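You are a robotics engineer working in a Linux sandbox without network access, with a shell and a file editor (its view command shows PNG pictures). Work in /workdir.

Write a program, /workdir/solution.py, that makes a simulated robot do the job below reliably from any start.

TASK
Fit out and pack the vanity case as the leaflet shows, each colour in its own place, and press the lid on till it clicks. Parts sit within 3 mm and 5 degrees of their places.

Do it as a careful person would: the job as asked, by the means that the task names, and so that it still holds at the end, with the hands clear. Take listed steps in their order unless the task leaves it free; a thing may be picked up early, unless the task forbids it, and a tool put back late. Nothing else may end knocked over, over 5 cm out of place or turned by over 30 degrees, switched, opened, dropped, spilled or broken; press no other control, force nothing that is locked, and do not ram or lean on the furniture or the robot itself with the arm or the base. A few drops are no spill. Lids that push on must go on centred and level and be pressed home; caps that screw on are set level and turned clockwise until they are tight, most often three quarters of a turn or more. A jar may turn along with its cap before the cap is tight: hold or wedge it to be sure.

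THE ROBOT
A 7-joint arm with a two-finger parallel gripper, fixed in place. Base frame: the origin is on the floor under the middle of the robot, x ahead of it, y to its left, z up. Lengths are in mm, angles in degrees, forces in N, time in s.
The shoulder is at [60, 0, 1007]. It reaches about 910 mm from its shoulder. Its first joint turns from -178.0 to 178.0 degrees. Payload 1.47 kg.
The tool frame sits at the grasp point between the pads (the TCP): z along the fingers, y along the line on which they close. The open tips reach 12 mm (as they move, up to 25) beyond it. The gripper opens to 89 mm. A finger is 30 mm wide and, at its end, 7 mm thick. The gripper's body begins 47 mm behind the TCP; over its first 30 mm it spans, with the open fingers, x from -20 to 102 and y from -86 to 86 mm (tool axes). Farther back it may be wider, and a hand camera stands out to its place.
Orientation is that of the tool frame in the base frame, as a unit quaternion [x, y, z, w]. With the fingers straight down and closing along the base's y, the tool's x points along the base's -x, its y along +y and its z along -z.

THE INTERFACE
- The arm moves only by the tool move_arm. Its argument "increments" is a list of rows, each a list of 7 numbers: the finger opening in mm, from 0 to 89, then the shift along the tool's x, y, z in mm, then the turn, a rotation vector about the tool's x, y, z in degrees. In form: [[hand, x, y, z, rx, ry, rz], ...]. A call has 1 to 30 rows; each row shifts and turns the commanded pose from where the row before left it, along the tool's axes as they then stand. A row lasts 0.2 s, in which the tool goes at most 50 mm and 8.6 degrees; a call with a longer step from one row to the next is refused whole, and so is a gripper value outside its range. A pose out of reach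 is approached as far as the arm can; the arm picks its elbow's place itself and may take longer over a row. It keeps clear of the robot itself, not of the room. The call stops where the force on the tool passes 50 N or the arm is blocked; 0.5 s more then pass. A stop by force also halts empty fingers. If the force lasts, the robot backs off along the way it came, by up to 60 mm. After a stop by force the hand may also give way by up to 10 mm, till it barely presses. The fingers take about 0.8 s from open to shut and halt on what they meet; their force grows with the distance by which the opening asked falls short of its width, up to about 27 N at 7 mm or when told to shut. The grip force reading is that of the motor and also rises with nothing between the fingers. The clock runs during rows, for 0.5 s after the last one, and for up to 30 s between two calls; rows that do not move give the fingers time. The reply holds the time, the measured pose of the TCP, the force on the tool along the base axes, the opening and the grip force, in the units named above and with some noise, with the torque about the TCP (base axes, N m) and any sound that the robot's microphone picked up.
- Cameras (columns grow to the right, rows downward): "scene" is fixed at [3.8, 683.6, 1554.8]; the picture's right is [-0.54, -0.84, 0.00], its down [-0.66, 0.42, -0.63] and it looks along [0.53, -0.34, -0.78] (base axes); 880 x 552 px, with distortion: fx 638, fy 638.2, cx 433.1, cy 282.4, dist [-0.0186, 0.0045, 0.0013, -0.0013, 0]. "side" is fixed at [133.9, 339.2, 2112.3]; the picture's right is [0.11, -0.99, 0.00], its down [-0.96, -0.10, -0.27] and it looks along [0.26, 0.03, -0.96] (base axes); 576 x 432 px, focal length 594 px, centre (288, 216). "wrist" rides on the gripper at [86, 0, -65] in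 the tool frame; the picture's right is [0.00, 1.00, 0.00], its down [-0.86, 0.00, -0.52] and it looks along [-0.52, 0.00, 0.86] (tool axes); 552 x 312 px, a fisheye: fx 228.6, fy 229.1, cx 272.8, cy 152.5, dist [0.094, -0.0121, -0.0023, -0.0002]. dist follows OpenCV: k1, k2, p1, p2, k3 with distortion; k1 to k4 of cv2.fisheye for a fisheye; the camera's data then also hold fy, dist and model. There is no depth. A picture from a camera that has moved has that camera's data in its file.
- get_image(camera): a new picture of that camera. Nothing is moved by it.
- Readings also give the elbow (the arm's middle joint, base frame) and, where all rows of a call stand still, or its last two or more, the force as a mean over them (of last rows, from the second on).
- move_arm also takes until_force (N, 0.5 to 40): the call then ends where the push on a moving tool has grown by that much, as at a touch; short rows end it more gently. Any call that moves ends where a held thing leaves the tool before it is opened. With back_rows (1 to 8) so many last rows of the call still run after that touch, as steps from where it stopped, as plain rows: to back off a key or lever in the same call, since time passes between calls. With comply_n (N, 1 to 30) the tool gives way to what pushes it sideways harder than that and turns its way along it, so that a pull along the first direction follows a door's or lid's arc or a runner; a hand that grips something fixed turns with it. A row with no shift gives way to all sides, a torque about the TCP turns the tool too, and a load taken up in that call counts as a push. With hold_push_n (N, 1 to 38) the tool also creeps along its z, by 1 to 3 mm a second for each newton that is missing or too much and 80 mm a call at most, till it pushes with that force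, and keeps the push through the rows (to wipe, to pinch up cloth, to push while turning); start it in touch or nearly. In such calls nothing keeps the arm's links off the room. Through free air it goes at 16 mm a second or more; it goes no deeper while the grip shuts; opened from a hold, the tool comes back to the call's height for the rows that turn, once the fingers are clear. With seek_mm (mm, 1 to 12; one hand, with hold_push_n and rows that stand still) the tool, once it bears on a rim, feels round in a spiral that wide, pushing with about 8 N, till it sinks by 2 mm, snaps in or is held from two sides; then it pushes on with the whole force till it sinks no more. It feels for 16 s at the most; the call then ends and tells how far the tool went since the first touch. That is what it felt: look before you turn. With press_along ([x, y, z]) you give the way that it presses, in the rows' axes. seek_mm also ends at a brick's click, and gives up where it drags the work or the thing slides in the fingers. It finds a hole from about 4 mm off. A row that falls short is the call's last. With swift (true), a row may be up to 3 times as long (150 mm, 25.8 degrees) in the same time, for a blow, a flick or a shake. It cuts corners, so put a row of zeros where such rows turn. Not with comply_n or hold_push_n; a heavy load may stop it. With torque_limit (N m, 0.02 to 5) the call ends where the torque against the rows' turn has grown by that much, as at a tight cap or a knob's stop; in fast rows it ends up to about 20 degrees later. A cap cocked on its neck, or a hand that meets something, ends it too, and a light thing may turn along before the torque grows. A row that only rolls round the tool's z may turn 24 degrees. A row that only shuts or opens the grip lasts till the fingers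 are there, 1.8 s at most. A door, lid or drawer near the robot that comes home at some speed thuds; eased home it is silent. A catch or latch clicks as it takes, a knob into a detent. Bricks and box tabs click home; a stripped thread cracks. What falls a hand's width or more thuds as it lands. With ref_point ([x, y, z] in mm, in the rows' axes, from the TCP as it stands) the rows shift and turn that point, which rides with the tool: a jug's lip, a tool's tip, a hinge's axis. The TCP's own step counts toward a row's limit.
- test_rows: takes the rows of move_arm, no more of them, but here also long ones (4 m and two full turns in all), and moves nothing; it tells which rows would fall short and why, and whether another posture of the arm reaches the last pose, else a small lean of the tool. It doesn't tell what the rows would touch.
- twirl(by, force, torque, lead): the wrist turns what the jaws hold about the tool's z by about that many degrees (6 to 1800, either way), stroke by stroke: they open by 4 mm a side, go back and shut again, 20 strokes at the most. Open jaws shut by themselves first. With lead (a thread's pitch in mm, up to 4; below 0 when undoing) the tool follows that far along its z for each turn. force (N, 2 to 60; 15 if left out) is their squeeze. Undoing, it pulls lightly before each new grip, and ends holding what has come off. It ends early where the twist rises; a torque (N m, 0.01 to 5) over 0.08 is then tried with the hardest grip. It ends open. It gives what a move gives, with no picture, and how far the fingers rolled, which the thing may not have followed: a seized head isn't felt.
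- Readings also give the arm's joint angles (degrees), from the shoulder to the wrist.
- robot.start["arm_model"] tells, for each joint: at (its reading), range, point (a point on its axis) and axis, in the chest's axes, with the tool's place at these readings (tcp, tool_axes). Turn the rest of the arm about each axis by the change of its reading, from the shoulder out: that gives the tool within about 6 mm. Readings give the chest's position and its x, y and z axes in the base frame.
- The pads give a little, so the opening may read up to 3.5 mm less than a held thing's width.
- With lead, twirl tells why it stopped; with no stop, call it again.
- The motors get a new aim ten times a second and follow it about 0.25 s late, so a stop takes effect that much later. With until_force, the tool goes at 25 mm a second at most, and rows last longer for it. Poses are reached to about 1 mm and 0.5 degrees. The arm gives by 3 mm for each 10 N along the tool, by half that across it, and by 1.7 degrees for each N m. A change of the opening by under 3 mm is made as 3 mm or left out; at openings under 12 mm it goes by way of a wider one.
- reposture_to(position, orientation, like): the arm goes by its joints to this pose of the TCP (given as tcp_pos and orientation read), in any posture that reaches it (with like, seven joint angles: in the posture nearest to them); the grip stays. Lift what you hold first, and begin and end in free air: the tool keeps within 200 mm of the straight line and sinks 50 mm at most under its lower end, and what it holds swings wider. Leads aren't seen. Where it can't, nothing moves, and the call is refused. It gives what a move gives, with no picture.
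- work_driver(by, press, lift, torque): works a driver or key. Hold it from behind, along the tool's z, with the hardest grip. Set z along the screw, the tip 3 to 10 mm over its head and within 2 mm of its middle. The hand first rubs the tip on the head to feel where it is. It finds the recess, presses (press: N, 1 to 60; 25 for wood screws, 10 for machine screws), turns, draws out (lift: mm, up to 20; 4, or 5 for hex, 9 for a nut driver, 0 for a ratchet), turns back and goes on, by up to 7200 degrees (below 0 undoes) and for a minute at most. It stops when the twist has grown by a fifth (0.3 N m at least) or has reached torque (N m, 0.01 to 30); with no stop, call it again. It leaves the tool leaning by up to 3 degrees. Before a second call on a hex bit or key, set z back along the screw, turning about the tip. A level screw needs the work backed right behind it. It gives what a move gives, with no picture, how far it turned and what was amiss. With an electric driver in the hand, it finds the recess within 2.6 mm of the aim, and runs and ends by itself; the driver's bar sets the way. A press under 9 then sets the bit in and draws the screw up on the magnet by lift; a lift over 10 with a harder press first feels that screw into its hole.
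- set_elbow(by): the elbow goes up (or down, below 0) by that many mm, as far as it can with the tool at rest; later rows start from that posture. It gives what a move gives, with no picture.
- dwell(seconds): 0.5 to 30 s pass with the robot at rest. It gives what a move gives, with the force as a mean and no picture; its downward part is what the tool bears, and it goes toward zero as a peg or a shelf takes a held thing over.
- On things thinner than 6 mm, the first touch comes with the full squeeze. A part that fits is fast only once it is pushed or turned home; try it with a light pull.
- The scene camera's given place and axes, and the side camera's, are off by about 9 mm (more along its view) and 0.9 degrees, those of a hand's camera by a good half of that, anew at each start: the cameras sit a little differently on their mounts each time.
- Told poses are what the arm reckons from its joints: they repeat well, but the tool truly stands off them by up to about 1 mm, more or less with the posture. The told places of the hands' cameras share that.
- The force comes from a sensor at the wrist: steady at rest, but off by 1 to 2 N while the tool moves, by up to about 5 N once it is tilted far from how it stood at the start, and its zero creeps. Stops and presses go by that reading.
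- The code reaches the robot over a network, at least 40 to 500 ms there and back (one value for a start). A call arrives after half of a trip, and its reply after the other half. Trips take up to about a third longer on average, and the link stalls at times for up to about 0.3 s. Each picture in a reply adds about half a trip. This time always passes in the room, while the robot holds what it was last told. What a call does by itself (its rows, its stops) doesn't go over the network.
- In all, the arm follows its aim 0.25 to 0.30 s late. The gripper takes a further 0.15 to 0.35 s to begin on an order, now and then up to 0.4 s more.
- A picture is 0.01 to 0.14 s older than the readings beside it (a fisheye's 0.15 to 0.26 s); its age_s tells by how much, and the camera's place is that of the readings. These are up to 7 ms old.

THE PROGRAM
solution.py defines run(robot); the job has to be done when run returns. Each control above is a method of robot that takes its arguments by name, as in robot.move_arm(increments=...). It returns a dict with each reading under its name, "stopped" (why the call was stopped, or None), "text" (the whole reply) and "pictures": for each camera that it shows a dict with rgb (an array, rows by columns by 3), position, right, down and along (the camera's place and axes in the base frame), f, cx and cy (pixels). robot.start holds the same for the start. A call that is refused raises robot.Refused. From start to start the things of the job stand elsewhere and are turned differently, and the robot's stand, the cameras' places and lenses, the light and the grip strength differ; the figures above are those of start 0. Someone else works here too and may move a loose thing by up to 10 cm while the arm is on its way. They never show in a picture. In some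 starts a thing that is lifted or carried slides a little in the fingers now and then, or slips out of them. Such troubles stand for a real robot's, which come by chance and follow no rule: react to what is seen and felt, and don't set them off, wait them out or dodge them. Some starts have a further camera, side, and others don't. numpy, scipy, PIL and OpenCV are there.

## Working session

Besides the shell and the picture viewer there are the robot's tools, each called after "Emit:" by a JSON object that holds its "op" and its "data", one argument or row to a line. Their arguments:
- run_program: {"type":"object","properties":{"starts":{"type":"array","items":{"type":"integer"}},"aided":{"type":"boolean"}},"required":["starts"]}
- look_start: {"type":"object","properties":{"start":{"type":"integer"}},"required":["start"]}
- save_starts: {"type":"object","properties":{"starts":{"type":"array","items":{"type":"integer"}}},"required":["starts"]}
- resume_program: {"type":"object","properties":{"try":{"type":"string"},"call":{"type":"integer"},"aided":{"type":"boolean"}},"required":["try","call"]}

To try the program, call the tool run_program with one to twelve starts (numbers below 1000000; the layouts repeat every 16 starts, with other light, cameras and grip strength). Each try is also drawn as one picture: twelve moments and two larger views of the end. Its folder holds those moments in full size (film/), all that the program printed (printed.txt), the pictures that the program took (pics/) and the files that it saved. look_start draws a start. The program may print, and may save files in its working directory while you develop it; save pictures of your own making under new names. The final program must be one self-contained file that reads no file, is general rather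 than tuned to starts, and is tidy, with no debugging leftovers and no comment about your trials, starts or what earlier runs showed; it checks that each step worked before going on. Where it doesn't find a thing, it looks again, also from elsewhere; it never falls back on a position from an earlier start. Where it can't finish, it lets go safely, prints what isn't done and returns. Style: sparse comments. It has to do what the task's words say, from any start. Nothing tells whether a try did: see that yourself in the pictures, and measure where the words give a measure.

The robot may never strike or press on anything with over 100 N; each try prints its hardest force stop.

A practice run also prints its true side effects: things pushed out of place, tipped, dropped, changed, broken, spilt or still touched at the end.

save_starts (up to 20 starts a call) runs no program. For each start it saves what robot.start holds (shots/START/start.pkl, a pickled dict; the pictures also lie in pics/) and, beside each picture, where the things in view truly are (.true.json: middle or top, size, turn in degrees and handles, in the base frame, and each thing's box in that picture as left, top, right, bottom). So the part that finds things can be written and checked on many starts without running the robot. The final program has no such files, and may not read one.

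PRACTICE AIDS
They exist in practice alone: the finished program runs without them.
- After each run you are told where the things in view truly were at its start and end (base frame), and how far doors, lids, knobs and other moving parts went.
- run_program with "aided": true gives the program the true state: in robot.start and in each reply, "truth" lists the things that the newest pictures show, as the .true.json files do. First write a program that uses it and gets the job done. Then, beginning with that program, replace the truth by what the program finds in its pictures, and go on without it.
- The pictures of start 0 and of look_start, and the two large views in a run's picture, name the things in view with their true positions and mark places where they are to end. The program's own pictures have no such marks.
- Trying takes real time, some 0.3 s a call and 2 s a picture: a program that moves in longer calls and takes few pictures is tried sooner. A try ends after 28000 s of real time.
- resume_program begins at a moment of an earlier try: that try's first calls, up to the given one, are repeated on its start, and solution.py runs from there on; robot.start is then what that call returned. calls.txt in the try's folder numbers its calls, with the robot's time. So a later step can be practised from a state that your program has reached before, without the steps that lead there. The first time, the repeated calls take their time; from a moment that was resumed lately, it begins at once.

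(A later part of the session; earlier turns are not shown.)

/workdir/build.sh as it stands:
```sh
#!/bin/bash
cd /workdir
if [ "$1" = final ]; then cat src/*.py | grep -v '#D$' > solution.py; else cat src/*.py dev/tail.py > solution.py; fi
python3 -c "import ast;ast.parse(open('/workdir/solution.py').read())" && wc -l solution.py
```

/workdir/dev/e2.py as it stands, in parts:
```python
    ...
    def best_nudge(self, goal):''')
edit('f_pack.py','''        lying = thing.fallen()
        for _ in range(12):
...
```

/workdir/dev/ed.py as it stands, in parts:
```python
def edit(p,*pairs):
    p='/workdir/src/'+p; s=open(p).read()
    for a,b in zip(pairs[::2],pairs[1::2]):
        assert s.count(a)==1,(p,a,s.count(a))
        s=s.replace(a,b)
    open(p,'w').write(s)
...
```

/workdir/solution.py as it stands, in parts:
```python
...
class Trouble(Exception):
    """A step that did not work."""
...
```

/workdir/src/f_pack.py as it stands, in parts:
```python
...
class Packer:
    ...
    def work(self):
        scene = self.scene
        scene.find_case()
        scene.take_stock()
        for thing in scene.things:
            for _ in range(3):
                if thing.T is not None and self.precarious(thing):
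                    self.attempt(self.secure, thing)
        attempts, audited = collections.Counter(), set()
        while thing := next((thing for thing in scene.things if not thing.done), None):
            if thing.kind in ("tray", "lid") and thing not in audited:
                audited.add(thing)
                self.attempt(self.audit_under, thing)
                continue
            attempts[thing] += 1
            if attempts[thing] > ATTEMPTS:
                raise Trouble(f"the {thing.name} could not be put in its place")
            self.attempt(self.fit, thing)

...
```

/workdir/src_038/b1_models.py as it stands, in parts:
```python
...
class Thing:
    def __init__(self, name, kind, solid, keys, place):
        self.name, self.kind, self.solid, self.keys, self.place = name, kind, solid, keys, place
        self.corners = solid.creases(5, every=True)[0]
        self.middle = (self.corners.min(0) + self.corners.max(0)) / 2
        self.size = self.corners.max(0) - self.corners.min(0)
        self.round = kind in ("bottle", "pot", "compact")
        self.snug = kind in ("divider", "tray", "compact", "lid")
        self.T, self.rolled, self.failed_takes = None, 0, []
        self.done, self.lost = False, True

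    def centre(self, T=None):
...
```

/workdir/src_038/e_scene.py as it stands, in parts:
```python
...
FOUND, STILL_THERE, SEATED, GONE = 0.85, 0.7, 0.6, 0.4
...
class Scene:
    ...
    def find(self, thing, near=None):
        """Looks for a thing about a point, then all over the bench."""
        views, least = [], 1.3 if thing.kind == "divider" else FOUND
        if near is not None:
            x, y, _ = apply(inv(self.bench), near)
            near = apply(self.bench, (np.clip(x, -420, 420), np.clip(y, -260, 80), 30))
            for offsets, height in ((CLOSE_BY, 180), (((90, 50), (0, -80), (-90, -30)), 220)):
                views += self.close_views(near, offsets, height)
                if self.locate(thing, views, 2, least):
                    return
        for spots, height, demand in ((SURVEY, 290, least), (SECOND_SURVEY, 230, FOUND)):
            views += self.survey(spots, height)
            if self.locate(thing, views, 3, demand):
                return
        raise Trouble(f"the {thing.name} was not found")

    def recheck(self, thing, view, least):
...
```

Emit:
{"op": "run_program", "data": {
  "starts": [242,243,244,246,249,250,252,254,255,256,268,272]
}}

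```text
start 242: the program ran to its end; ended at 1069 s after 470 calls; force stops 0; side effects: none; picture: runs/043_start242/film.png
truly, at the start (base frame, mm): long divider middle [584.0, 160.0, 778.0], turned -45.0 degrees; short divider middle [501.0, 187.0, 778.0], turned -45.0 degrees; short divider middle [611.0, 76.0, 778.0], turned -45.0 degrees; red mini polish bottle middle [397.0, 215.0, 785.0], turned 128.0 degrees; purple mini polish bottle middle [304.0, 261.0, 767.0], turned -49.0 degrees; teal mini polish bottle middle [436.0, 178.0, 785.0], turned 147.0 degrees; green travel pot middle [489.0, 141.0, 782.0], turned 114.0 degrees; blue travel pot middle [363.0, 408.0, 782.0], turned 165.0 degrees; yellow travel pot middle [459.0, 323.0, 782.0], turned 65.0 degrees; lift-out tray middle [508.0, 441.0, 775.0], turned -45.0 degrees; black square lipstick middle [692.0, -83.0, 768.0], turned -100.0 degrees; orange square lipstick middle [734.0, 24.0, 768.0], turned 13.0 degrees; silver square lipstick middle [571.0, -26.0, 750.0], turned 130.0 degrees; bronzer compact middle [793.0, -131.0, 766.0], turned 87.0 degrees; vanity case lid middle [865.0, 84.0, 793.0], turned -45.0 degrees
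truly, at the end (base frame, mm): long divider middle [669.0, 245.0, 783.0], turned -45.0 degrees; short divider middle [644.0, 270.0, 783.0], turned 45.0 degrees; short divider middle [694.0, 221.0, 783.0], turned 45.0 degrees; red mini polish bottle middle [644.0, 319.0, 790.0], turned 118.0 degrees; purple mini polish bottle middle [694.0, 270.0, 790.0], turned -174.0 degrees; teal mini polish bottle middle [744.0, 220.0, 790.0], turned 135.0 degrees; green travel pot middle [596.0, 270.0, 787.0], turned 149.0 degrees; blue travel pot middle [644.0, 222.0, 787.0], turned 160.0 degrees; yellow travel pot middle [694.0, 171.0, 787.0], turned -45.0 degrees; lift-out tray middle [669.0, 245.0, 837.0], turned -45.0 degrees; black square lipstick middle [663.0, 314.0, 834.0], turned -45.0 degrees; orange square lipstick middle [632.0, 280.0, 834.0], turned -45.0 degrees; silver square lipstick middle [600.0, 249.0, 834.0], turned -45.0 degrees; bronzer compact middle [709.0, 206.0, 832.0], turned 127.0 degrees; vanity case lid middle [669.0, 245.0, 863.0], turned -45.0 degrees; vanity case middle [669.0, 245.0, 793.0], turned -45.0 degrees
The case is packed and its lid has clicked home.

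start 243: the program ran to its end; ended at 1683 s after 949 calls; force stops 0; side effects: vc green on the floor; picture: runs/043_start243/film.png
truly, at the start (base frame, mm): long divider middle [513.0, 231.0, 778.0], turned -45.0 degrees; short divider middle [430.0, 257.0, 778.0], turned -45.0 degrees; short divider middle [540.0, 147.0, 778.0], turned -45.0 degrees; red mini polish bottle middle [380.0, 262.0, 785.0], turned 143.0 degrees; purple mini polish bottle middle [330.0, 347.0, 785.0], turned 34.0 degrees; teal mini polish bottle middle [284.0, 474.0, 785.0], turned -45.0 degrees; green travel pot middle [345.0, 451.0, 782.0], turned 62.0 degrees; blue travel pot middle [175.0, 473.0, 760.0], turned -132.0 degrees; yellow travel pot middle [284.0, 313.0, 782.0], turned -67.0 degrees; lift-out tray middle [438.0, 511.0, 775.0], turned -45.0 degrees; black square lipstick middle [684.0, -75.0, 768.0], turned 168.0 degrees; orange square lipstick middle [541.0, 59.0, 768.0], turned -127.0 degrees; silver square lipstick middle [409.0, 192.0, 768.0], turned -73.0 degrees; bronzer compact middle [773.0, -42.0, 761.0], turned -56.0 degrees; vanity case lid middle [794.0, 155.0, 793.0], turned -45.0 degrees; vanity case middle [598.0, 315.0, 793.0], turned -45.0 degrees
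truly, at the end (base frame, mm): long divider middle [599.0, 316.0, 783.0], turned -45.0 degrees; short divider middle [575.0, 340.0, 783.0], turned -135.0 degrees; short divider middle [624.0, 290.0, 783.0], turned 45.0 degrees; red mini polish bottle middle [575.0, 390.0, 790.0], turned 71.0 degrees; purple mini polish bottle middle [624.0, 341.0, 790.0], turned -46.0 degrees; teal mini polish bottle middle [673.0, 290.0, 790.0], turned -83.0 degrees; green travel pot middle [178.0, 272.0, 20.0], turned 148.0 degrees; blue travel pot middle [175.0, 473.0, 760.0], turned -132.0 degrees; yellow travel pot middle [284.0, 313.0, 782.0], turned -67.0 degrees; lift-out tray middle [438.0, 512.0, 775.0], turned -45.0 degrees; black square lipstick middle [684.0, -75.0, 768.0], turned 168.0 degrees; orange square lipstick middle [541.0, 59.0, 768.0], turned -127.0 degrees; silver square lipstick middle [409.0, 192.0, 768.0], turned -73.0 degrees; bronzer compact middle [773.0, -42.0, 761.0], turned -56.0 degrees; vanity case lid middle [794.0, 155.0, 793.0], turned -45.0 degrees
green pot: the arm stopped: stopped in row 8: the held thing left the tool; the commanded pose is now the measured one
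green pot: the green pot was not found
green pot: the green pot was not found
green pot: the green pot was not found
green pot: the green pot was not found
green pot: the green pot was not found
green pot: the green pot was not found
green pot: the green pot was not found
green pot: the green pot was not found
green pot: the green pot was not found
green pot: the green pot was not found
green pot: the green pot was not found
green pot: the green pot was not found
green pot: the green pot was not found
green pot: the green pot was not found
green pot: the green pot was not found
Stopped: the green pot could not be put in its place
Not done: green pot, blue pot, yellow pot, tray, silver lipstick, orange lipstick, black lipstick, compact, lid

start 244: the program ran to its end; ended at 1217 s after 574 calls; force stops 0; side effects: none; picture: runs/043_start244/film.png
truly, at the start (base frame, mm): long divider middle [513.0, 301.0, 778.0], turned -45.0 degrees; short divider middle [430.0, 328.0, 778.0], turned -45.0 degrees; short divider middle [540.0, 218.0, 778.0], turned -45.0 degrees; red mini polish bottle middle [345.0, 522.0, 785.0], turned -73.0 degrees; purple mini polish bottle middle [422.0, 443.0, 785.0], turned -101.0 degrees; teal mini polish bottle middle [280.0, 568.0, 785.0], turned -89.0 degrees; green travel pot middle [298.0, 365.0, 782.0], turned 165.0 degrees; blue travel pot middle [168.0, 537.0, 759.0], turned -137.0 degrees; yellow travel pot middle [280.0, 443.0, 782.0], turned -45.0 degrees; lift-out tray middle [438.0, 582.0, 775.0], turned -45.0 degrees; black square lipstick middle [442.0, 272.0, 768.0], turned -47.0 degrees; orange square lipstick middle [519.0, 146.0, 768.0], turned -172.0 degrees; silver square lipstick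 middle [713.0, 154.0, 768.0], turned 140.0 degrees; bronzer compact middle [651.0, -14.0, 760.0], turned 176.0 degrees; vanity case lid middle [794.0, 225.0, 793.0], turned -45.0 degrees; vanity case work board middle [556.0, 344.0, 755.0], turned -45.0 degrees
truly, at the end (base frame, mm): long divider middle [599.0, 386.0, 783.0], turned -45.0 degrees; short divider middle [575.0, 411.0, 783.0], turned -135.0 degrees; short divider middle [624.0, 361.0, 783.0], turned 45.0 degrees; red mini polish bottle middle [575.0, 460.0, 790.0], turned -76.0 degrees; purple mini polish bottle middle [624.0, 409.0, 790.0], turned 171.0 degrees; teal mini polish bottle middle [673.0, 360.0, 790.0], turned -91.0 degrees; green travel pot middle [525.0, 410.0, 787.0], turned 179.0 degrees; blue travel pot middle [575.0, 361.0, 787.0], turned 68.0 degrees; yellow travel pot middle [624.0, 310.0, 787.0], turned -120.0 degrees; lift-out tray middle [600.0, 386.0, 837.0], turned -45.0 degrees; black square lipstick middle [595.0, 454.0, 834.0], turned -45.0 degrees; orange square lipstick middle [564.0, 422.0, 834.0], turned -45.0 degrees; silver square lipstick middle [533.0, 390.0, 834.0], turned -45.0 degrees; bronzer compact middle [639.0, 348.0, 832.0], turned 43.0 degrees; vanity case lid middle [599.0, 386.0, 863.0], turned -45.0 degrees; vanity case middle [599.0, 386.0, 793.0], turned -45.0 degrees
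The case is packed and its lid has clicked home.

start 246: the program ran to its end; ended at 1069 s after 524 calls; force stops 0; side effects: none; picture: runs/043_start246/film.png
truly, at the start (base frame, mm): long divider middle [372.0, 230.0, 778.0], turned -45.0 degrees; short divider middle [289.0, 257.0, 778.0], turned -45.0 degrees; short divider middle [399.0, 147.0, 778.0], turned -45.0 degrees; red mini polish bottle middle [20.0, 407.0, 767.0], turned -92.0 degrees; purple mini polish bottle middle [100.0, 373.0, 785.0], turned -167.0 degrees; teal mini polish bottle middle [186.0, 415.0, 785.0], turned 164.0 degrees; green travel pot middle [219.0, 264.0, 782.0], turned -46.0 degrees; blue travel pot middle [44.0, 483.0, 759.0], turned -136.0 degrees; yellow travel pot middle [296.0, 172.0, 782.0], turned -18.0 degrees; lift-out tray middle [296.0, 511.0, 775.0], turned -45.0 degrees; black square lipstick middle [356.0, 106.0, 768.0], turned -145.0 degrees; orange square lipstick middle [548.0, 52.0, 768.0], turned 65.0 degrees; silver square lipstick middle [541.0, -134.0, 750.0], turned 136.0 degrees; bronzer compact middle [597.0, -9.0, 766.0], turned -160.0 degrees; vanity case lid middle [752.0, 123.0, 789.0], turned -133.0 degrees; vanity case middle [457.0, 315.0, 793.0], turned -45.0 degrees
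truly, at the end (base frame, mm): long divider middle [457.0, 314.0, 783.0], turned -45.0 degrees; short divider middle [433.0, 339.0, 783.0], turned -135.0 degrees; short divider middle [482.0, 289.0, 783.0], turned 45.0 degrees; red mini polish bottle middle [433.0, 389.0, 790.0], turned -113.0 degrees; purple mini polish bottle middle [482.0, 338.0, 790.0], turned 126.0 degrees; teal mini polish bottle middle [530.0, 289.0, 790.0], turned 154.0 degrees; green travel pot middle [383.0, 339.0, 787.0], turned 20.0 degrees; blue travel pot middle [432.0, 289.0, 787.0], turned 119.0 degrees; yellow travel pot middle [481.0, 240.0, 787.0], turned 11.0 degrees; lift-out tray middle [457.0, 314.0, 837.0], turned -45.0 degrees; black square lipstick middle [453.0, 381.0, 834.0], turned -45.0 degrees; orange square lipstick middle [421.0, 350.0, 834.0], turned -45.0 degrees; silver square lipstick middle [389.0, 319.0, 834.0], turned -45.0 degrees; bronzer compact middle [497.0, 273.0, 832.0], turned -93.0 degrees; vanity case lid middle [457.0, 315.0, 863.0], turned 135.0 degrees; vanity case middle [457.0, 315.0, 793.0], turned -45.0 degrees
The case is packed and its lid has clicked home.

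start 249: the program ran to its end; ended at 1002 s after 493 calls; force stops 0; side effects: none; picture: runs/043_start249/film.png
truly, at the start (base frame, mm): long divider middle [549.0, 195.0, 778.0], turned -45.0 degrees; short divider middle [465.0, 222.0, 778.0], turned -45.0 degrees; short divider middle [576.0, 112.0, 778.0], turned -45.0 degrees; red mini polish bottle middle [413.0, 218.0, 785.0], turned 64.0 degrees; purple mini polish bottle middle [477.0, 132.0, 785.0], turned -135.0 degrees; teal mini polish bottle middle [297.0, 295.0, 785.0], turned -176.0 degrees; green travel pot middle [257.0, 482.0, 759.0], turned -134.0 degrees; blue travel pot middle [189.0, 417.0, 759.0], turned 46.0 degrees; yellow travel pot middle [406.0, 346.0, 782.0], turned 10.0 degrees; lift-out tray middle [473.0, 476.0, 775.0], turned -45.0 degrees; black square lipstick middle [614.0, -12.0, 768.0], turned 49.0 degrees; orange square lipstick middle [675.0, -133.0, 750.0], turned -42.0 degrees; silver square lipstick middle [720.0, 44.0, 768.0], turned 134.0 degrees; bronzer compact middle [533.0, 65.0, 766.0], turned -10.0 degrees; vanity case lid middle [829.0, 119.0, 793.0], turned -45.0 degrees; vanity case work board middle [591.0, 237.0, 755.0], turned -45.0 degrees
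truly, at the end (base frame, mm): long divider middle [635.0, 280.0, 783.0], turned -45.0 degrees; short divider middle [610.0, 305.0, 783.0], turned 45.0 degrees; short divider middle [660.0, 255.0, 783.0], turned 45.0 degrees; red mini polish bottle middle [611.0, 354.0, 790.0], turned -5.0 degrees; purple mini polish bottle middle [658.0, 304.0, 790.0], turned -178.0 degrees; teal mini polish bottle middle [708.0, 255.0, 790.0], turned -158.0 degrees; green travel pot middle [561.0, 306.0, 787.0], turned 83.0 degrees; blue travel pot middle [611.0, 254.0, 787.0], turned 45.0 degrees; yellow travel pot middle [660.0, 205.0, 787.0], turned 56.0 degrees; lift-out tray middle [635.0, 279.0, 837.0], turned -45.0 degrees; black square lipstick middle [630.0, 348.0, 834.0], turned -45.0 degrees; orange square lipstick middle [597.0, 317.0, 834.0], turned -45.0 degrees; silver square lipstick middle [567.0, 284.0, 834.0], turned -45.0 degrees; bronzer compact middle [674.0, 238.0, 832.0], turned 60.0 degrees; vanity case lid middle [635.0, 280.0, 863.0], turned -45.0 degrees; vanity case middle [635.0, 280.0, 793.0], turned -45.0 degrees
The case is packed and its lid has clicked home.

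start 250: the program ran to its end; ended at 1071 s after 515 calls; force stops 0; side effects: none; picture: runs/043_start250/film.png
truly, at the start (base frame, mm): long divider middle [549.0, 266.0, 778.0], turned -45.0 degrees; short divider middle [465.0, 293.0, 778.0], turned -45.0 degrees; short divider middle [576.0, 182.0, 778.0], turned -45.0 degrees; red mini polish bottle middle [527.0, 514.0, 785.0], turned 31.0 degrees; purple mini polish bottle middle [383.0, 296.0, 785.0], turned -176.0 degrees; teal mini polish bottle middle [319.0, 510.0, 785.0], turned -45.0 degrees; green travel pot middle [371.0, 376.0, 782.0], turned -1.0 degrees; blue travel pot middle [478.0, 468.0, 782.0], turned 99.0 degrees; yellow travel pot middle [271.0, 391.0, 782.0], turned -64.0 degrees; lift-out tray middle [432.0, 613.0, 775.0], turned -138.0 degrees; black square lipstick middle [681.0, 163.0, 768.0], turned 127.0 degrees; orange square lipstick middle [717.0, -49.0, 768.0], turned -66.0 degrees; silver square lipstick middle [548.0, 65.0, 750.0], turned 133.0 degrees; bronzer compact middle [670.0, 36.0, 766.0], turned -132.0 degrees; vanity case lid middle [829.0, 190.0, 793.0], turned -45.0 degrees
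truly, at the end (base frame, mm): long divider middle [635.0, 350.0, 783.0], turned -45.0 degrees; short divider middle [610.0, 374.0, 783.0], turned 45.0 degrees; short divider middle [659.0, 325.0, 783.0], turned 45.0 degrees; red mini polish bottle middle [609.0, 423.0, 790.0], turned 51.0 degrees; purple mini polish bottle middle [659.0, 375.0, 790.0], turned 173.0 degrees; teal mini polish bottle middle [709.0, 325.0, 790.0], turned -94.0 degrees; green travel pot middle [561.0, 374.0, 787.0], turned -34.0 degrees; blue travel pot middle [611.0, 325.0, 787.0], turned -141.0 degrees; yellow travel pot middle [659.0, 275.0, 787.0], turned 20.0 degrees; lift-out tray middle [635.0, 350.0, 837.0], turned -45.0 degrees; black square lipstick middle [630.0, 418.0, 834.0], turned -45.0 degrees; orange square lipstick middle [598.0, 386.0, 834.0], turned -45.0 degrees; silver square lipstick middle [566.0, 355.0, 834.0], turned -45.0 degrees; bronzer compact middle [676.0, 310.0, 832.0], turned -100.0 degrees; vanity case lid middle [635.0, 351.0, 863.0], turned -45.0 degrees; vanity case middle [635.0, 351.0, 793.0], turned -45.0 degrees
teal bottle: the fingers did not close on it as planned
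The case is packed and its lid has clicked home.

start 252: the program ran to its end; ended at 904 s after 447 calls; force stops 0; side effects: none; picture: runs/043_start252/film.png
truly, at the start (base frame, mm): long divider middle [584.0, 230.0, 778.0], turned -45.0 degrees; short divider middle [501.0, 257.0, 778.0], turned -45.0 degrees; short divider middle [611.0, 147.0, 778.0], turned -45.0 degrees; red mini polish bottle middle [463.0, 206.0, 785.0], turned 116.0 degrees; purple mini polish bottle middle [471.0, 393.0, 785.0], turned -85.0 degrees; teal mini polish bottle middle [359.0, 458.0, 785.0], turned 6.0 degrees; green travel pot middle [399.0, 404.0, 782.0], turned 55.0 degrees; blue travel pot middle [301.0, 421.0, 782.0], turned -45.0 degrees; yellow travel pot middle [357.0, 313.0, 782.0], turned -90.0 degrees; lift-out tray middle [494.0, 534.0, 775.0], turned -50.0 degrees; black square lipstick middle [618.0, 51.0, 768.0], turned 165.0 degrees; orange square lipstick middle [853.0, -15.0, 768.0], turned -19.0 degrees; silver square lipstick middle [706.0, 14.0, 768.0], turned 87.0 degrees; bronzer compact middle [531.0, 106.0, 760.0], turned 119.0 degrees; vanity case lid middle [865.0, 155.0, 793.0], turned -45.0 degrees; vanity case work board middle [627.0, 273.0, 755.0], turned -45.0 degrees
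truly, at the end (base frame, mm): long divider middle [670.0, 316.0, 783.0], turned -45.0 degrees; short divider middle [645.0, 340.0, 783.0], turned 45.0 degrees; short divider middle [694.0, 291.0, 783.0], turned 45.0 degrees; red mini polish bottle middle [644.0, 390.0, 790.0], turned -138.0 degrees; purple mini polish bottle middle [694.0, 341.0, 790.0], turned -49.0 degrees; teal mini polish bottle middle [744.0, 291.0, 790.0], turned 25.0 degrees; green travel pot middle [594.0, 340.0, 787.0], turned 72.0 degrees; blue travel pot middle [645.0, 291.0, 787.0], turned -25.0 degrees; yellow travel pot middle [694.0, 241.0, 787.0], turned 152.0 degrees; lift-out tray middle [669.0, 316.0, 837.0], turned -45.0 degrees; black square lipstick middle [664.0, 384.0, 834.0], turned -45.0 degrees; orange square lipstick middle [633.0, 352.0, 834.0], turned -45.0 degrees; silver square lipstick middle [601.0, 321.0, 834.0], turned -46.0 degrees; bronzer compact middle [710.0, 276.0, 832.0], turned -122.0 degrees; vanity case lid middle [670.0, 316.0, 863.0], turned -45.0 degrees; vanity case middle [670.0, 316.0, 793.0], turned -45.0 degrees
The case is packed and its lid has clicked home.

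start 254: the program ran to its end; ended at 1162 s after 511 calls; force stops 0; side effects: none; picture: runs/043_start254/film.png
truly, at the start (base frame, mm): long divider middle [407.0, 266.0, 778.0], turned -45.0 degrees; short divider middle [324.0, 293.0, 778.0], turned -45.0 degrees; short divider middle [434.0, 182.0, 778.0], turned -45.0 degrees; red mini polish bottle middle [345.0, 502.0, 785.0], turned 3.0 degrees; purple mini polish bottle middle [419.0, 527.0, 785.0], turned 108.0 degrees; teal mini polish bottle middle [178.0, 510.0, 785.0], turned -45.0 degrees; green travel pot middle [339.0, 405.0, 782.0], turned 123.0 degrees; blue travel pot middle [158.0, 376.0, 782.0], turned -156.0 degrees; yellow travel pot middle [252.0, 283.0, 782.0], turned 145.0 degrees; lift-out tray middle [272.0, 620.0, 775.0], turned 40.0 degrees; black square lipstick middle [454.0, 69.0, 768.0], turned -105.0 degrees; orange square lipstick middle [576.0, 193.0, 768.0], turned 88.0 degrees; silver square lipstick middle [669.0, 280.0, 768.0], turned -93.0 degrees; bronzer compact middle [657.0, 25.0, 766.0], turned -133.0 degrees; vanity case lid middle [777.0, 142.0, 789.0], turned 47.0 degrees; vanity case work board middle [450.0, 308.0, 755.0], turned -45.0 degrees
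truly, at the end (base frame, mm): long divider middle [493.0, 350.0, 783.0], turned -45.0 degrees; short divider middle [468.0, 375.0, 783.0], turned -135.0 degrees; short divider middle [518.0, 325.0, 783.0], turned 45.0 degrees; red mini polish bottle middle [468.0, 424.0, 790.0], turned 5.0 degrees; purple mini polish bottle middle [518.0, 374.0, 790.0], turned 18.0 degrees; teal mini polish bottle middle [567.0, 324.0, 790.0], turned -79.0 degrees; green travel pot middle [419.0, 374.0, 787.0], turned -115.0 degrees; blue travel pot middle [469.0, 325.0, 787.0], turned -170.0 degrees; yellow travel pot middle [517.0, 276.0, 787.0], turned 115.0 degrees; lift-out tray middle [493.0, 349.0, 837.0], turned -45.0 degrees; black square lipstick middle [488.0, 418.0, 834.0], turned -45.0 degrees; orange square lipstick middle [456.0, 385.0, 834.0], turned -45.0 degrees; silver square lipstick middle [424.0, 353.0, 834.0], turned -45.0 degrees; bronzer compact middle [532.0, 308.0, 832.0], turned -157.0 degrees; vanity case lid middle [493.0, 350.0, 863.0], turned -45.0 degrees; vanity case middle [493.0, 350.0, 793.0], turned -45.0 degrees
The case is packed and its lid has clicked home.

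start 255: the program ran to its end; ended at 1093 s after 522 calls; force stops 0; side effects: none; picture: runs/043_start255/film.png
truly, at the start (base frame, mm): long divider middle [549.0, 337.0, 778.0], turned -45.0 degrees; short divider middle [465.0, 363.0, 778.0], turned -45.0 degrees; short divider middle [576.0, 253.0, 778.0], turned -45.0 degrees; red mini polish bottle middle [368.0, 531.0, 785.0], turned -45.0 degrees; purple mini polish bottle middle [450.0, 477.0, 785.0], turned -39.0 degrees; teal mini polish bottle middle [329.0, 463.0, 785.0], turned 7.0 degrees; green travel pot middle [412.0, 332.0, 782.0], turned -152.0 degrees; blue travel pot middle [366.0, 399.0, 782.0], turned 137.0 degrees; yellow travel pot middle [209.0, 581.0, 759.0], turned 47.0 degrees; lift-out tray middle [446.0, 653.0, 775.0], turned 147.0 degrees; black square lipstick middle [496.0, 250.0, 768.0], turned 88.0 degrees; orange square lipstick middle [647.0, 112.0, 768.0], turned -70.0 degrees; silver square lipstick middle [573.0, 163.0, 768.0], turned 118.0 degrees; bronzer compact middle [785.0, 36.0, 760.0], turned 12.0 degrees; vanity case lid middle [791.0, 226.0, 793.0], turned -50.0 degrees; vanity case work board middle [591.0, 379.0, 755.0], turned -45.0 degrees
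truly, at the end (base frame, mm): long divider middle [634.0, 422.0, 783.0], turned -45.0 degrees; short divider middle [609.0, 447.0, 783.0], turned 45.0 degrees; short divider middle [660.0, 397.0, 783.0], turned 45.0 degrees; red mini polish bottle middle [610.0, 496.0, 790.0], turned 50.0 degrees; purple mini polish bottle middle [660.0, 447.0, 790.0], turned 10.0 degrees; teal mini polish bottle middle [709.0, 397.0, 790.0], turned 22.0 degrees; green travel pot middle [561.0, 447.0, 787.0], turned -26.0 degrees; blue travel pot middle [610.0, 397.0, 787.0], turned 152.0 degrees; yellow travel pot middle [660.0, 348.0, 787.0], turned -45.0 degrees; lift-out tray middle [634.0, 422.0, 837.0], turned -45.0 degrees; black square lipstick middle [629.0, 490.0, 834.0], turned -45.0 degrees; orange square lipstick middle [597.0, 458.0, 834.0], turned -46.0 degrees; silver square lipstick middle [567.0, 428.0, 834.0], turned -45.0 degrees; bronzer compact middle [673.0, 383.0, 832.0], turned -79.0 degrees; vanity case lid middle [634.0, 422.0, 863.0], turned -45.0 degrees; vanity case middle [634.0, 422.0, 793.0], turned -45.0 degrees
teal bottle: it has moved
The case is packed and its lid has clicked home.

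start 256: the program ran to its end; ended at 2313 s after 968 calls; force stops 0; side effects: vc yellow on the floor; picture: runs/043_start256/film.png
truly, at the start (base frame, mm): long divider middle [549.0, 336.0, 778.0], turned -45.0 degrees; short divider middle [465.0, 363.0, 778.0], turned -45.0 degrees; short divider middle [576.0, 253.0, 778.0], turned -45.0 degrees; red mini polish bottle middle [344.0, 457.0, 785.0], turned -35.0 degrees; purple mini polish bottle middle [301.0, 584.0, 785.0], turned 46.0 degrees; teal mini polish bottle middle [366.0, 559.0, 785.0], turned 15.0 degrees; green travel pot middle [465.0, 283.0, 782.0], turned -152.0 degrees; blue travel pot middle [235.0, 503.0, 782.0], turned 58.0 degrees; yellow travel pot middle [402.0, 337.0, 782.0], turned 87.0 degrees; lift-out tray middle [473.0, 617.0, 775.0], turned -45.0 degrees; black square lipstick middle [648.0, 131.0, 768.0], turned -47.0 degrees; orange square lipstick middle [688.0, 210.0, 768.0], turned 3.0 degrees; silver square lipstick middle [582.0, 109.0, 750.0], turned -61.0 degrees; bronzer compact middle [742.0, 56.0, 766.0], turned 39.0 degrees; vanity case lid middle [829.0, 261.0, 793.0], turned -45.0 degrees
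truly, at the end (base frame, mm): long divider middle [634.0, 422.0, 783.0], turned -45.0 degrees; short divider middle [610.0, 447.0, 783.0], turned 45.0 degrees; short divider middle [660.0, 397.0, 783.0], turned 45.0 degrees; red mini polish bottle middle [610.0, 495.0, 790.0], turned 53.0 degrees; purple mini polish bottle middle [659.0, 447.0, 790.0], turned 94.0 degrees; teal mini polish bottle middle [709.0, 397.0, 790.0], turned 25.0 degrees; green travel pot middle [561.0, 446.0, 787.0], turned -155.0 degrees; blue travel pot middle [611.0, 397.0, 787.0], turned -23.0 degrees; yellow travel pot middle [311.0, 408.0, 24.0], turned -60.0 degrees; lift-out tray middle [473.0, 616.0, 775.0], turned -45.0 degrees; black square lipstick middle [648.0, 131.0, 768.0], turned -47.0 degrees; orange square lipstick middle [688.0, 210.0, 768.0], turned 3.0 degrees; silver square lipstick middle [582.0, 109.0, 750.0], turned -61.0 degrees; bronzer compact middle [742.0, 56.0, 766.0], turned 39.0 degrees; vanity case lid middle [829.0, 261.0, 793.0], turned -45.0 degrees
left short divider: it has slid in the fingers
right short divider: it has slid in the fingers
yellow pot: the arm stopped: stopped in row 7: the held thing left the tool; the commanded pose is now the measured one
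yellow pot: the yellow pot was not found
yellow pot: the yellow pot was not found
yellow pot: the yellow pot was not found
yellow pot: the yellow pot was not found
yellow pot: the yellow pot was not found
yellow pot: the yellow pot was not found
yellow pot: there is no way to grip it
yellow pot: the yellow pot was not found
yellow pot: the yellow pot was not found
yellow pot: the yellow pot was not found
yellow pot: the yellow pot was not found
yellow pot: the yellow pot was not found
yellow pot: the yellow pot was not found
yellow pot: the yellow pot was not found
yellow pot: the yellow pot was not found
Stopped: the yellow pot could not be put in its place
Not done: yellow pot, tray, silver lipstick, orange lipstick, black lipstick, compact, lid

start 268: the program ran to its end; ended at 1032 s after 522 calls; force stops 0; side effects: none; picture: runs/043_start268/film.png
truly, at the start (base frame, mm): long divider middle [584.0, 230.0, 778.0], turned -45.0 degrees; short divider middle [501.0, 257.0, 778.0], turned -45.0 degrees; short divider middle [611.0, 147.0, 778.0], turned -45.0 degrees; red mini polish bottle middle [463.0, 206.0, 785.0], turned 116.0 degrees; purple mini polish bottle middle [471.0, 393.0, 785.0], turned -85.0 degrees; teal mini polish bottle middle [359.0, 458.0, 785.0], turned 6.0 degrees; green travel pot middle [399.0, 404.0, 782.0], turned 55.0 degrees; blue travel pot middle [301.0, 421.0, 782.0], turned -45.0 degrees; yellow travel pot middle [357.0, 313.0, 782.0], turned -90.0 degrees; lift-out tray middle [494.0, 534.0, 775.0], turned -50.0 degrees; black square lipstick middle [618.0, 51.0, 768.0], turned 165.0 degrees; orange square lipstick middle [853.0, -15.0, 768.0], turned -19.0 degrees; silver square lipstick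 middle [706.0, 14.0, 768.0], turned 87.0 degrees; bronzer compact middle [531.0, 106.0, 760.0], turned 119.0 degrees; vanity case lid middle [865.0, 155.0, 793.0], turned -45.0 degrees
truly, at the end (base frame, mm): long divider middle [670.0, 315.0, 783.0], turned -45.0 degrees; short divider middle [645.0, 340.0, 783.0], turned 45.0 degrees; short divider middle [695.0, 290.0, 783.0], turned 45.0 degrees; red mini polish bottle middle [646.0, 389.0, 790.0], turned -117.0 degrees; purple mini polish bottle middle [696.0, 339.0, 790.0], turned -48.0 degrees; teal mini polish bottle middle [745.0, 290.0, 790.0], turned 36.0 degrees; green travel pot middle [597.0, 340.0, 787.0], turned -42.0 degrees; blue travel pot middle [646.0, 289.0, 787.0], turned -154.0 degrees; yellow travel pot middle [696.0, 241.0, 787.0], turned 154.0 degrees; lift-out tray middle [670.0, 315.0, 837.0], turned -45.0 degrees; black square lipstick middle [666.0, 383.0, 834.0], turned -45.0 degrees; orange square lipstick middle [633.0, 351.0, 834.0], turned -45.0 degrees; silver square lipstick middle [602.0, 319.0, 834.0], turned -45.0 degrees; bronzer compact middle [710.0, 274.0, 832.0], turned -168.0 degrees; vanity case lid middle [670.0, 315.0, 863.0], turned -45.0 degrees; vanity case middle [670.0, 315.0, 793.0], turned -45.0 degrees
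The case is packed and its lid has clicked home.

start 272: the program ran to its end; ended at 1050 s after 520 calls; force stops 0; side effects: none; picture: runs/043_start272/film.png
truly, at the start (base frame, mm): long divider middle [549.0, 336.0, 778.0], turned -45.0 degrees; short divider middle [465.0, 363.0, 778.0], turned -45.0 degrees; short divider middle [576.0, 253.0, 778.0], turned -45.0 degrees; red mini polish bottle middle [344.0, 457.0, 785.0], turned -35.0 degrees; purple mini polish bottle middle [301.0, 584.0, 785.0], turned 46.0 degrees; teal mini polish bottle middle [366.0, 559.0, 785.0], turned 15.0 degrees; green travel pot middle [465.0, 283.0, 782.0], turned -152.0 degrees; blue travel pot middle [235.0, 503.0, 782.0], turned 58.0 degrees; yellow travel pot middle [402.0, 337.0, 782.0], turned 87.0 degrees; lift-out tray middle [473.0, 617.0, 775.0], turned -45.0 degrees; black square lipstick middle [648.0, 131.0, 768.0], turned -47.0 degrees; orange square lipstick middle [688.0, 210.0, 768.0], turned 3.0 degrees; silver square lipstick middle [582.0, 109.0, 750.0], turned -61.0 degrees; bronzer compact middle [742.0, 56.0, 766.0], turned 39.0 degrees; vanity case lid middle [829.0, 261.0, 793.0], turned -45.0 degrees; vanity case work board middle [591.0, 379.0, 755.0], turned -45.0 degrees
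truly, at the end (base frame, mm): long divider middle [634.0, 421.0, 783.0], turned -45.0 degrees; short divider middle [610.0, 445.0, 783.0], turned 45.0 degrees; short divider middle [659.0, 396.0, 783.0], turned 45.0 degrees; red mini polish bottle middle [611.0, 495.0, 790.0], turned 50.0 degrees; purple mini polish bottle middle [660.0, 445.0, 790.0], turned 64.0 degrees; teal mini polish bottle middle [707.0, 395.0, 790.0], turned 56.0 degrees; green travel pot middle [561.0, 445.0, 787.0], turned 97.0 degrees; blue travel pot middle [610.0, 396.0, 787.0], turned 144.0 degrees; yellow travel pot middle [659.0, 346.0, 787.0], turned -22.0 degrees; lift-out tray middle [634.0, 421.0, 837.0], turned -45.0 degrees; black square lipstick middle [630.0, 489.0, 834.0], turned -44.0 degrees; orange square lipstick middle [598.0, 458.0, 834.0], turned -45.0 degrees; silver square lipstick middle [567.0, 427.0, 834.0], turned -45.0 degrees; bronzer compact middle [675.0, 381.0, 832.0], turned 109.0 degrees; vanity case lid middle [634.0, 421.0, 863.0], turned -45.0 degrees; vanity case middle [634.0, 421.0, 793.0], turned -45.0 degrees
right short divider: it has slid in the fingers
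The case is packed and its lid has clicked home.
```

```bash
cd /workdir; export OMP_NUM_THREADS=1; rm -rf src_043; cp -r src src_043; ./build.sh final; cp solution.py final_043.py; for s in 043_start243 043_start256; do grep -B5 -A4 "REPLY.*left the tool" runs/$s/notes.txt | cut -c1-190; tail -1 runs/$s/notes.txt; done; echo; grep -h -A1 "REPLY.*left the tool" runs/03[2-9]_*/notes.txt runs/043_*/notes.txt | grep -v "^--" | paste - - | sed -E 's/.*stopped in (row [0-9]+).*None ([^[]*)(\[.*\]) False.*PRINT ([a-z ]+):.*/\4 \1 \3/' ; grep -h "relaxed\|release lid" runs/043_*/notes.txt | cut -c13-80 | paste - -; cd dev; python3 after.py $(cd ../runs; ls -d 043* | grep -v "243\|256")
```

```text
2148 solution.py
 385.8 p37  PRINT teal bottle: in place
 385.8 p37  plan 2.80 (0.40 0.00 2.40 58 44)
 392.1 p38  recheck green pot 1.12 0.59 160 0.32 
 399.2 p38  take green pot 39.40 [-0.14 -0.04  0.4 ] [ 0.   0.2 -0.2] [ 77.  25. -20. 114.  13.  43.  63.]
 399.2 p39  in hand 1.13 1.13 0.61 172 [ 0.07 -0.02 -0.21] [0.01 0.03 0.  ] 39.40 
 402.0 p39  REPLY stopped in row 8: the held thing left the tool; the commanded pose is now the measured one None 0.00 [346.4 449.6 900.5] False
 405.0 p39  PRINT green pot: the arm stopped: stopped in row 8: the held thing left the tool; the commanded pose is now the measured one
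 417.3 p41  locate green pot [-5.11 -5.73] 
 425.5 p44  locate green pot [-3.97 -5.76] 
 431.3 p45  contorted [ 136.5  -43.3 -128.    86.   -13.1   43.3  -43.6]
cpu 109
 733.9 p60  PRINT blue pot: in place
 733.9 p60  plan 3.31 (0.40 0.00 2.91 58 44)
 739.9 p61  recheck yellow pot 1.15 0.58 176 0.35 
 748.1 p61  take yellow pot 40.00 [-0.54  0.2   0.23] [ 0.2  0.7 -0.8] [ 24.  17.  21. 124.  -8.  41. -22.]
 748.1 p62  in hand 0.97 0.97 0.41 229 [ 0.    0.08 -0.17] [ 0.01 -0.02 -0.  ] 40.00 
 754.6 p62  REPLY stopped in row 7: the held thing left the tool; the commanded pose is now the measured one thud 26.10 [505.4 341.  911.1] False
 758.0 p62  PRINT yellow pot: the arm stopped: stopped in row 7: the held thing left the tool; the commanded pose is now the measured one
 770.2 p64  locate yellow pot [0.84 0.79 0.66] 
 782.0 p67  locate yellow pot [0.78 0.76 0.72] 
 812.5 p74  locate yellow pot [0.63 0.63 0.62] 
cpu 458

yellow pot row 6 [209.3 300.1 888.8]
tray row 8 [367.2 440.8 892.5]
yellow pot row 21 [611.8 219.8 911.6]
red bottle row 9 [413.9 217.8 839. ]
yellow pot row 9 [308.6 521.5 909.7]
long divider row 6 [584.3 160.5 833.1]
red bottle row 6 [ 20.1 405.2 868.5]
blue pot row 8 [260.5 330.5 913.9]
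right short divider row 6 [450.3 164.8 868.6]
yellow pot row 9 [310.4 517.8 836.3]
red bottle row 11 [377.7 493.4 915.3]
 876.1 p81  REPLY stopped in row 5: the held thing left the tool; the commanded pose is now the measured one thud 0.00 [357.8 316.1 865.4] False	 879.8 p81  PRINT orange lipstick: the arm stopped: stopped in row 5: the held thing left the tool; the commanded pose is now the measured one
lid row 10 [823.7 116.4 944.9]
green pot row 8 [346.4 449.6 900.5]
 754.6 p62  REPLY stopped in row 7: the held thing left the tool; the commanded pose is now the measured one thud 26.10 [505.4 341.  911.1] False	 758.0 p62  PRINT yellow pot: the arm stopped: stopped in row 7: the held thing left the tool; the commanded pose is now the measured one
relaxed [1.06 1.63 5.2 ] [-0.12  0.06 -0.02]	release lid [1.06 1.63 5.2 ] [-0.12  0.06 -0.02]
relaxed [-2.05 -4.03  7.2 ] [-0.1  -0.04  0.03]	release lid [-1.06  1.06  5.3 ] [-0.07 -0.06 -0.08]
relaxed [ 2.12 -0.71  5.  ] [-0.03 -0.07  0.03]	release lid [ 2.12 -0.71  5.  ] [-0.03 -0.07  0.03]
relaxed [0.42 2.26 4.2 ] [-0.    0.1   0.01]	release lid [0.42 2.26 4.2 ] [-0.    0.1   0.01]
relaxed [1.2  1.06 4.9 ] [ 0.12 -0.15 -0.1 ]	release lid [1.2  1.06 4.9 ] [ 0.12 -0.15 -0.1 ]
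relaxed [-0.92 -0.92  5.  ] [-0.05  0.01 -0.03]	release lid [-0.92 -0.92  5.  ] [-0.05  0.01 -0.03]
relaxed [-1.   -3.39  7.  ] [-0.06 -0.01 -0.01]	release lid [ 0.42 -0.71  5.2 ] [-0.   -0.06  0.07]
relaxed [-1.2   2.33  3.8 ] [-0.01 -0.04 -0.03]	release lid [-0.57  0.42  4.6 ] [ 0.01 -0.04  0.03]
relaxed [-0.78 -1.77  4.9 ] [-0.06 -0.    0.  ]	release lid [-0.78 -1.77  4.9 ] [-0.06 -0.    0.  ]
relaxed [-0.28  0.57  5.5 ] [-0.06  0.01 -0.04]	release lid [-0.28  0.57  5.5 ] [-0.06  0.01 -0.04]
043_start242 lid [0.5 0.8] silv [-0.2  0.6] q0.52 oran [ 0.3 -0.2] q0.52 blac [0.1 0.9] q0.46 comp [0.7 0.3] q0.35
043_start244 lid [0.8 0.3] silv [0.2 1. ] q0.63 oran [ 0.3 -0.1] q0.45 blac [0.1 1. ] q0.37 comp [0.3 1.3] q0.35
043_start246 lid [-0.2  1.4] silv [-0.1  0.7] q0.50 oran [-0.2  0.6] q0.53 blac [-0.4  1.1] q0.42 comp [0.3 1. ] q0.34
043_start249 lid [0.1 1. ] silv [0.2 0.4] q0.55 oran [0.4 0.5] q0.63 blac [0.1 0.7] q0.48 comp [0.6 0.3] q0.38
043_start250 lid [-0.4  0.4] silv [-1.3  0.4] q0.51 oran [-0.8  0.5] q0.49 blac [-0.7  0.8] q0.37 comp [0.3 0.5] q0.32
043_start252 lid [0.8 0.5] silv [0.1 0.9] q0.51 oran [0.3 0.2] q0.52 blac [0.5 1.1] q0.42 comp [1.1 0.3] q0.39
043_start254 lid [-0.3  0.5] silv [ 0.5 -0.5] q0.52 oran [ 0.2 -0.3] q0.56 blac [-0.1  0.2] q0.40 comp [ 0.6 -0.1] q0.33
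043_start255 lid [0.6 0. ] silv [-0.5  0.6] q0.51 oran [ 0.3 -0.3] q0.50 blac [0.3 0.4] q0.34 comp [ 0.5 -0.2] q0.28
043_start268 lid [-0.3  1.1] silv [-1.   0.9] q0.51 oran [-0.5  0.6] q0.51 blac [-0.6  1.6] q0.43 comp [-0.4  0.6] q0.38
043_start272 lid [0.3 0.5] silv [-0.5  0.7] q0.51 oran [-0.1  0.4] q0.57 blac [-0.1  0.9] q0.42 comp [0.5 0.1] q0.32
```

View /workdir/runs/043_start243/film.png

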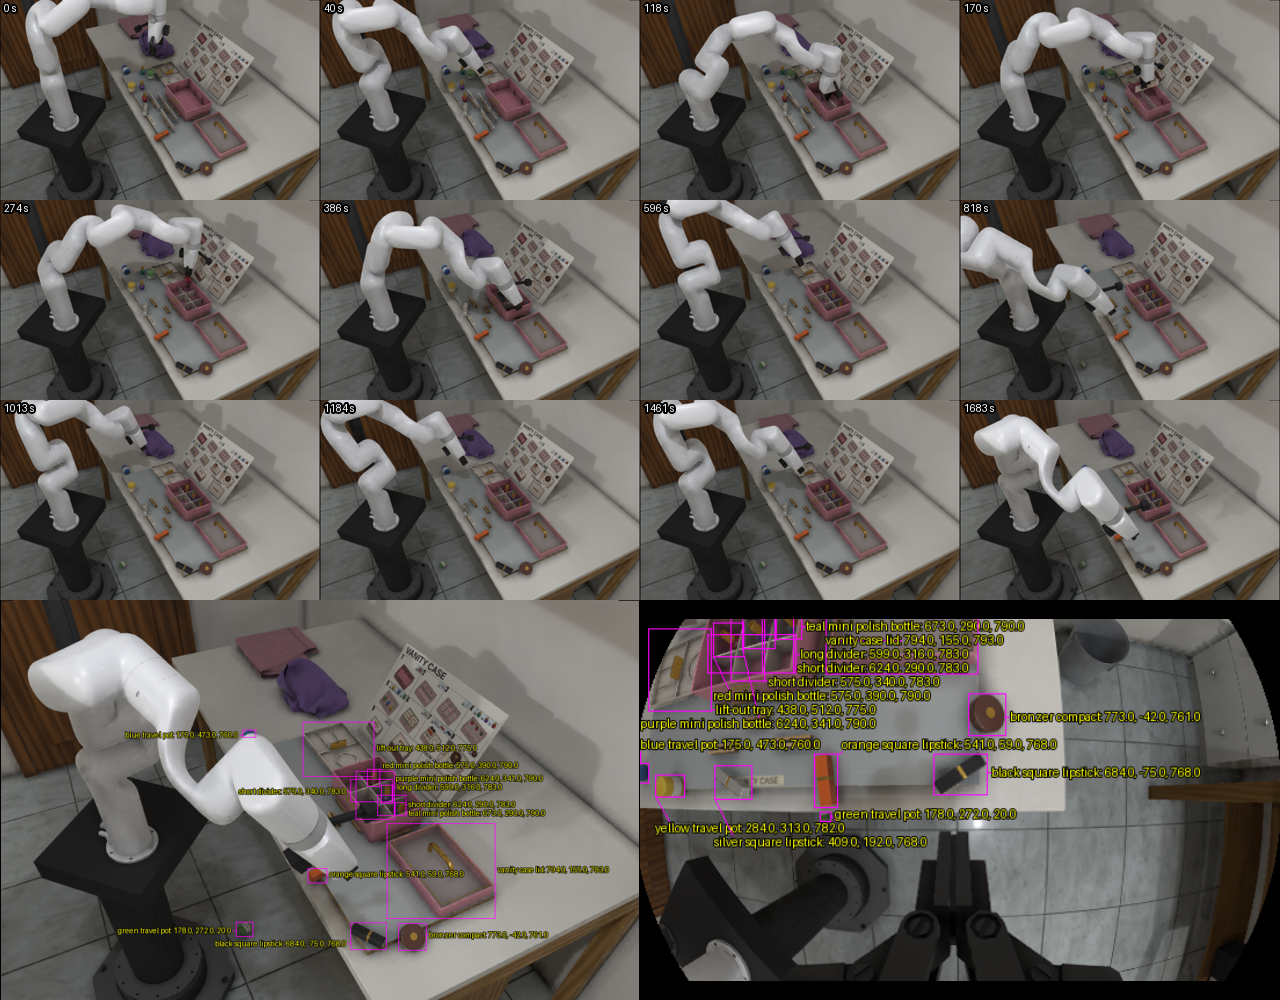

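```bash
cd /workdir/dev; cat > e_tmp.py <<'EOF'
from ed import edit
edit('b1_models.py', '''        self.done, self.lost = False, True
''', '''        self.done, self.lost, self.missing = False, True, False
''')
edit('e_scene.py', '''        views, least = [], 1.3 if thing.kind == "divider" else FOUND
''', '''        views, least, thing.missing = [], 1.3 if thing.kind == "divider" else FOUND, False
''', '''        raise Trouble(f"the {thing.name} was not found")
''', '''        thing.missing = True
        raise Trouble(f"the {thing.name} was not found")
''')
edit('f_pack.py', '''            attempts[thing] += 1
''', '''            attempts[thing] += 3 if thing.missing else 1
''')
EOF
python3 e_tmp.py; rm e_tmp.py; cd ..; ./build.sh final; cp solution.py final_044.py; diff final_044.py final_034.py; python3 -m py_compile solution.py && echo ok; grep -n "note(\|dump(\|keep(\|open(\"\|pickle\|truth" solution.py | head
```

```text
2149 solution.py
330c330
<         self.done, self.lost, self.missing = False, True, False
---
>         self.done, self.lost = False, True
999,1002d998
<     def relax(self):
<         """Takes the load off by bringing the aim back to where the tool really stands."""
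<         self.go(self.T, step=1, turn=0.4, ease=False)
< 
1567c1563
<         views, least, thing.missing = [], 1.3 if thing.kind == "divider" else FOUND, False
---
>         views, least = [], 1.3 if thing.kind == "divider" else FOUND
1579d1574
<         thing.missing = True
1627c1622
<         """A thing's place. The compact's follows the tray's play in the case; the lipsticks' and the lid's follow half of it."""
---
>         """A thing's place, which follows the tray's play for what lies on it, and half of that for the lid."""
1631c1626
<             share = 1.0 if thing.kind == "compact" else 0.5
---
>             share = 0.5 if thing.kind == "lid" else 1.0
1706c1701
<             attempts[thing] += 3 if thing.missing else 1
---
>             attempts[thing] += 1
1799c1794
<         allowed = min(1.4 + 0.3 * self.placings[thing], 2.6) + 0.9 * thing.snug
---
>         allowed = min(1.7 + 0.3 * self.placings[thing], 2.7) + 0.7 * thing.snug
2085c2080
<         """Bears straight down on the lid, a little harder each time, then eases off without tipping the case."""
---
>         """Bears straight down on the lid, a little harder each time."""
2090,2091d2084
<         self.arm.relax()
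<         self.arm.bear(5, *self.idle)
ok
```

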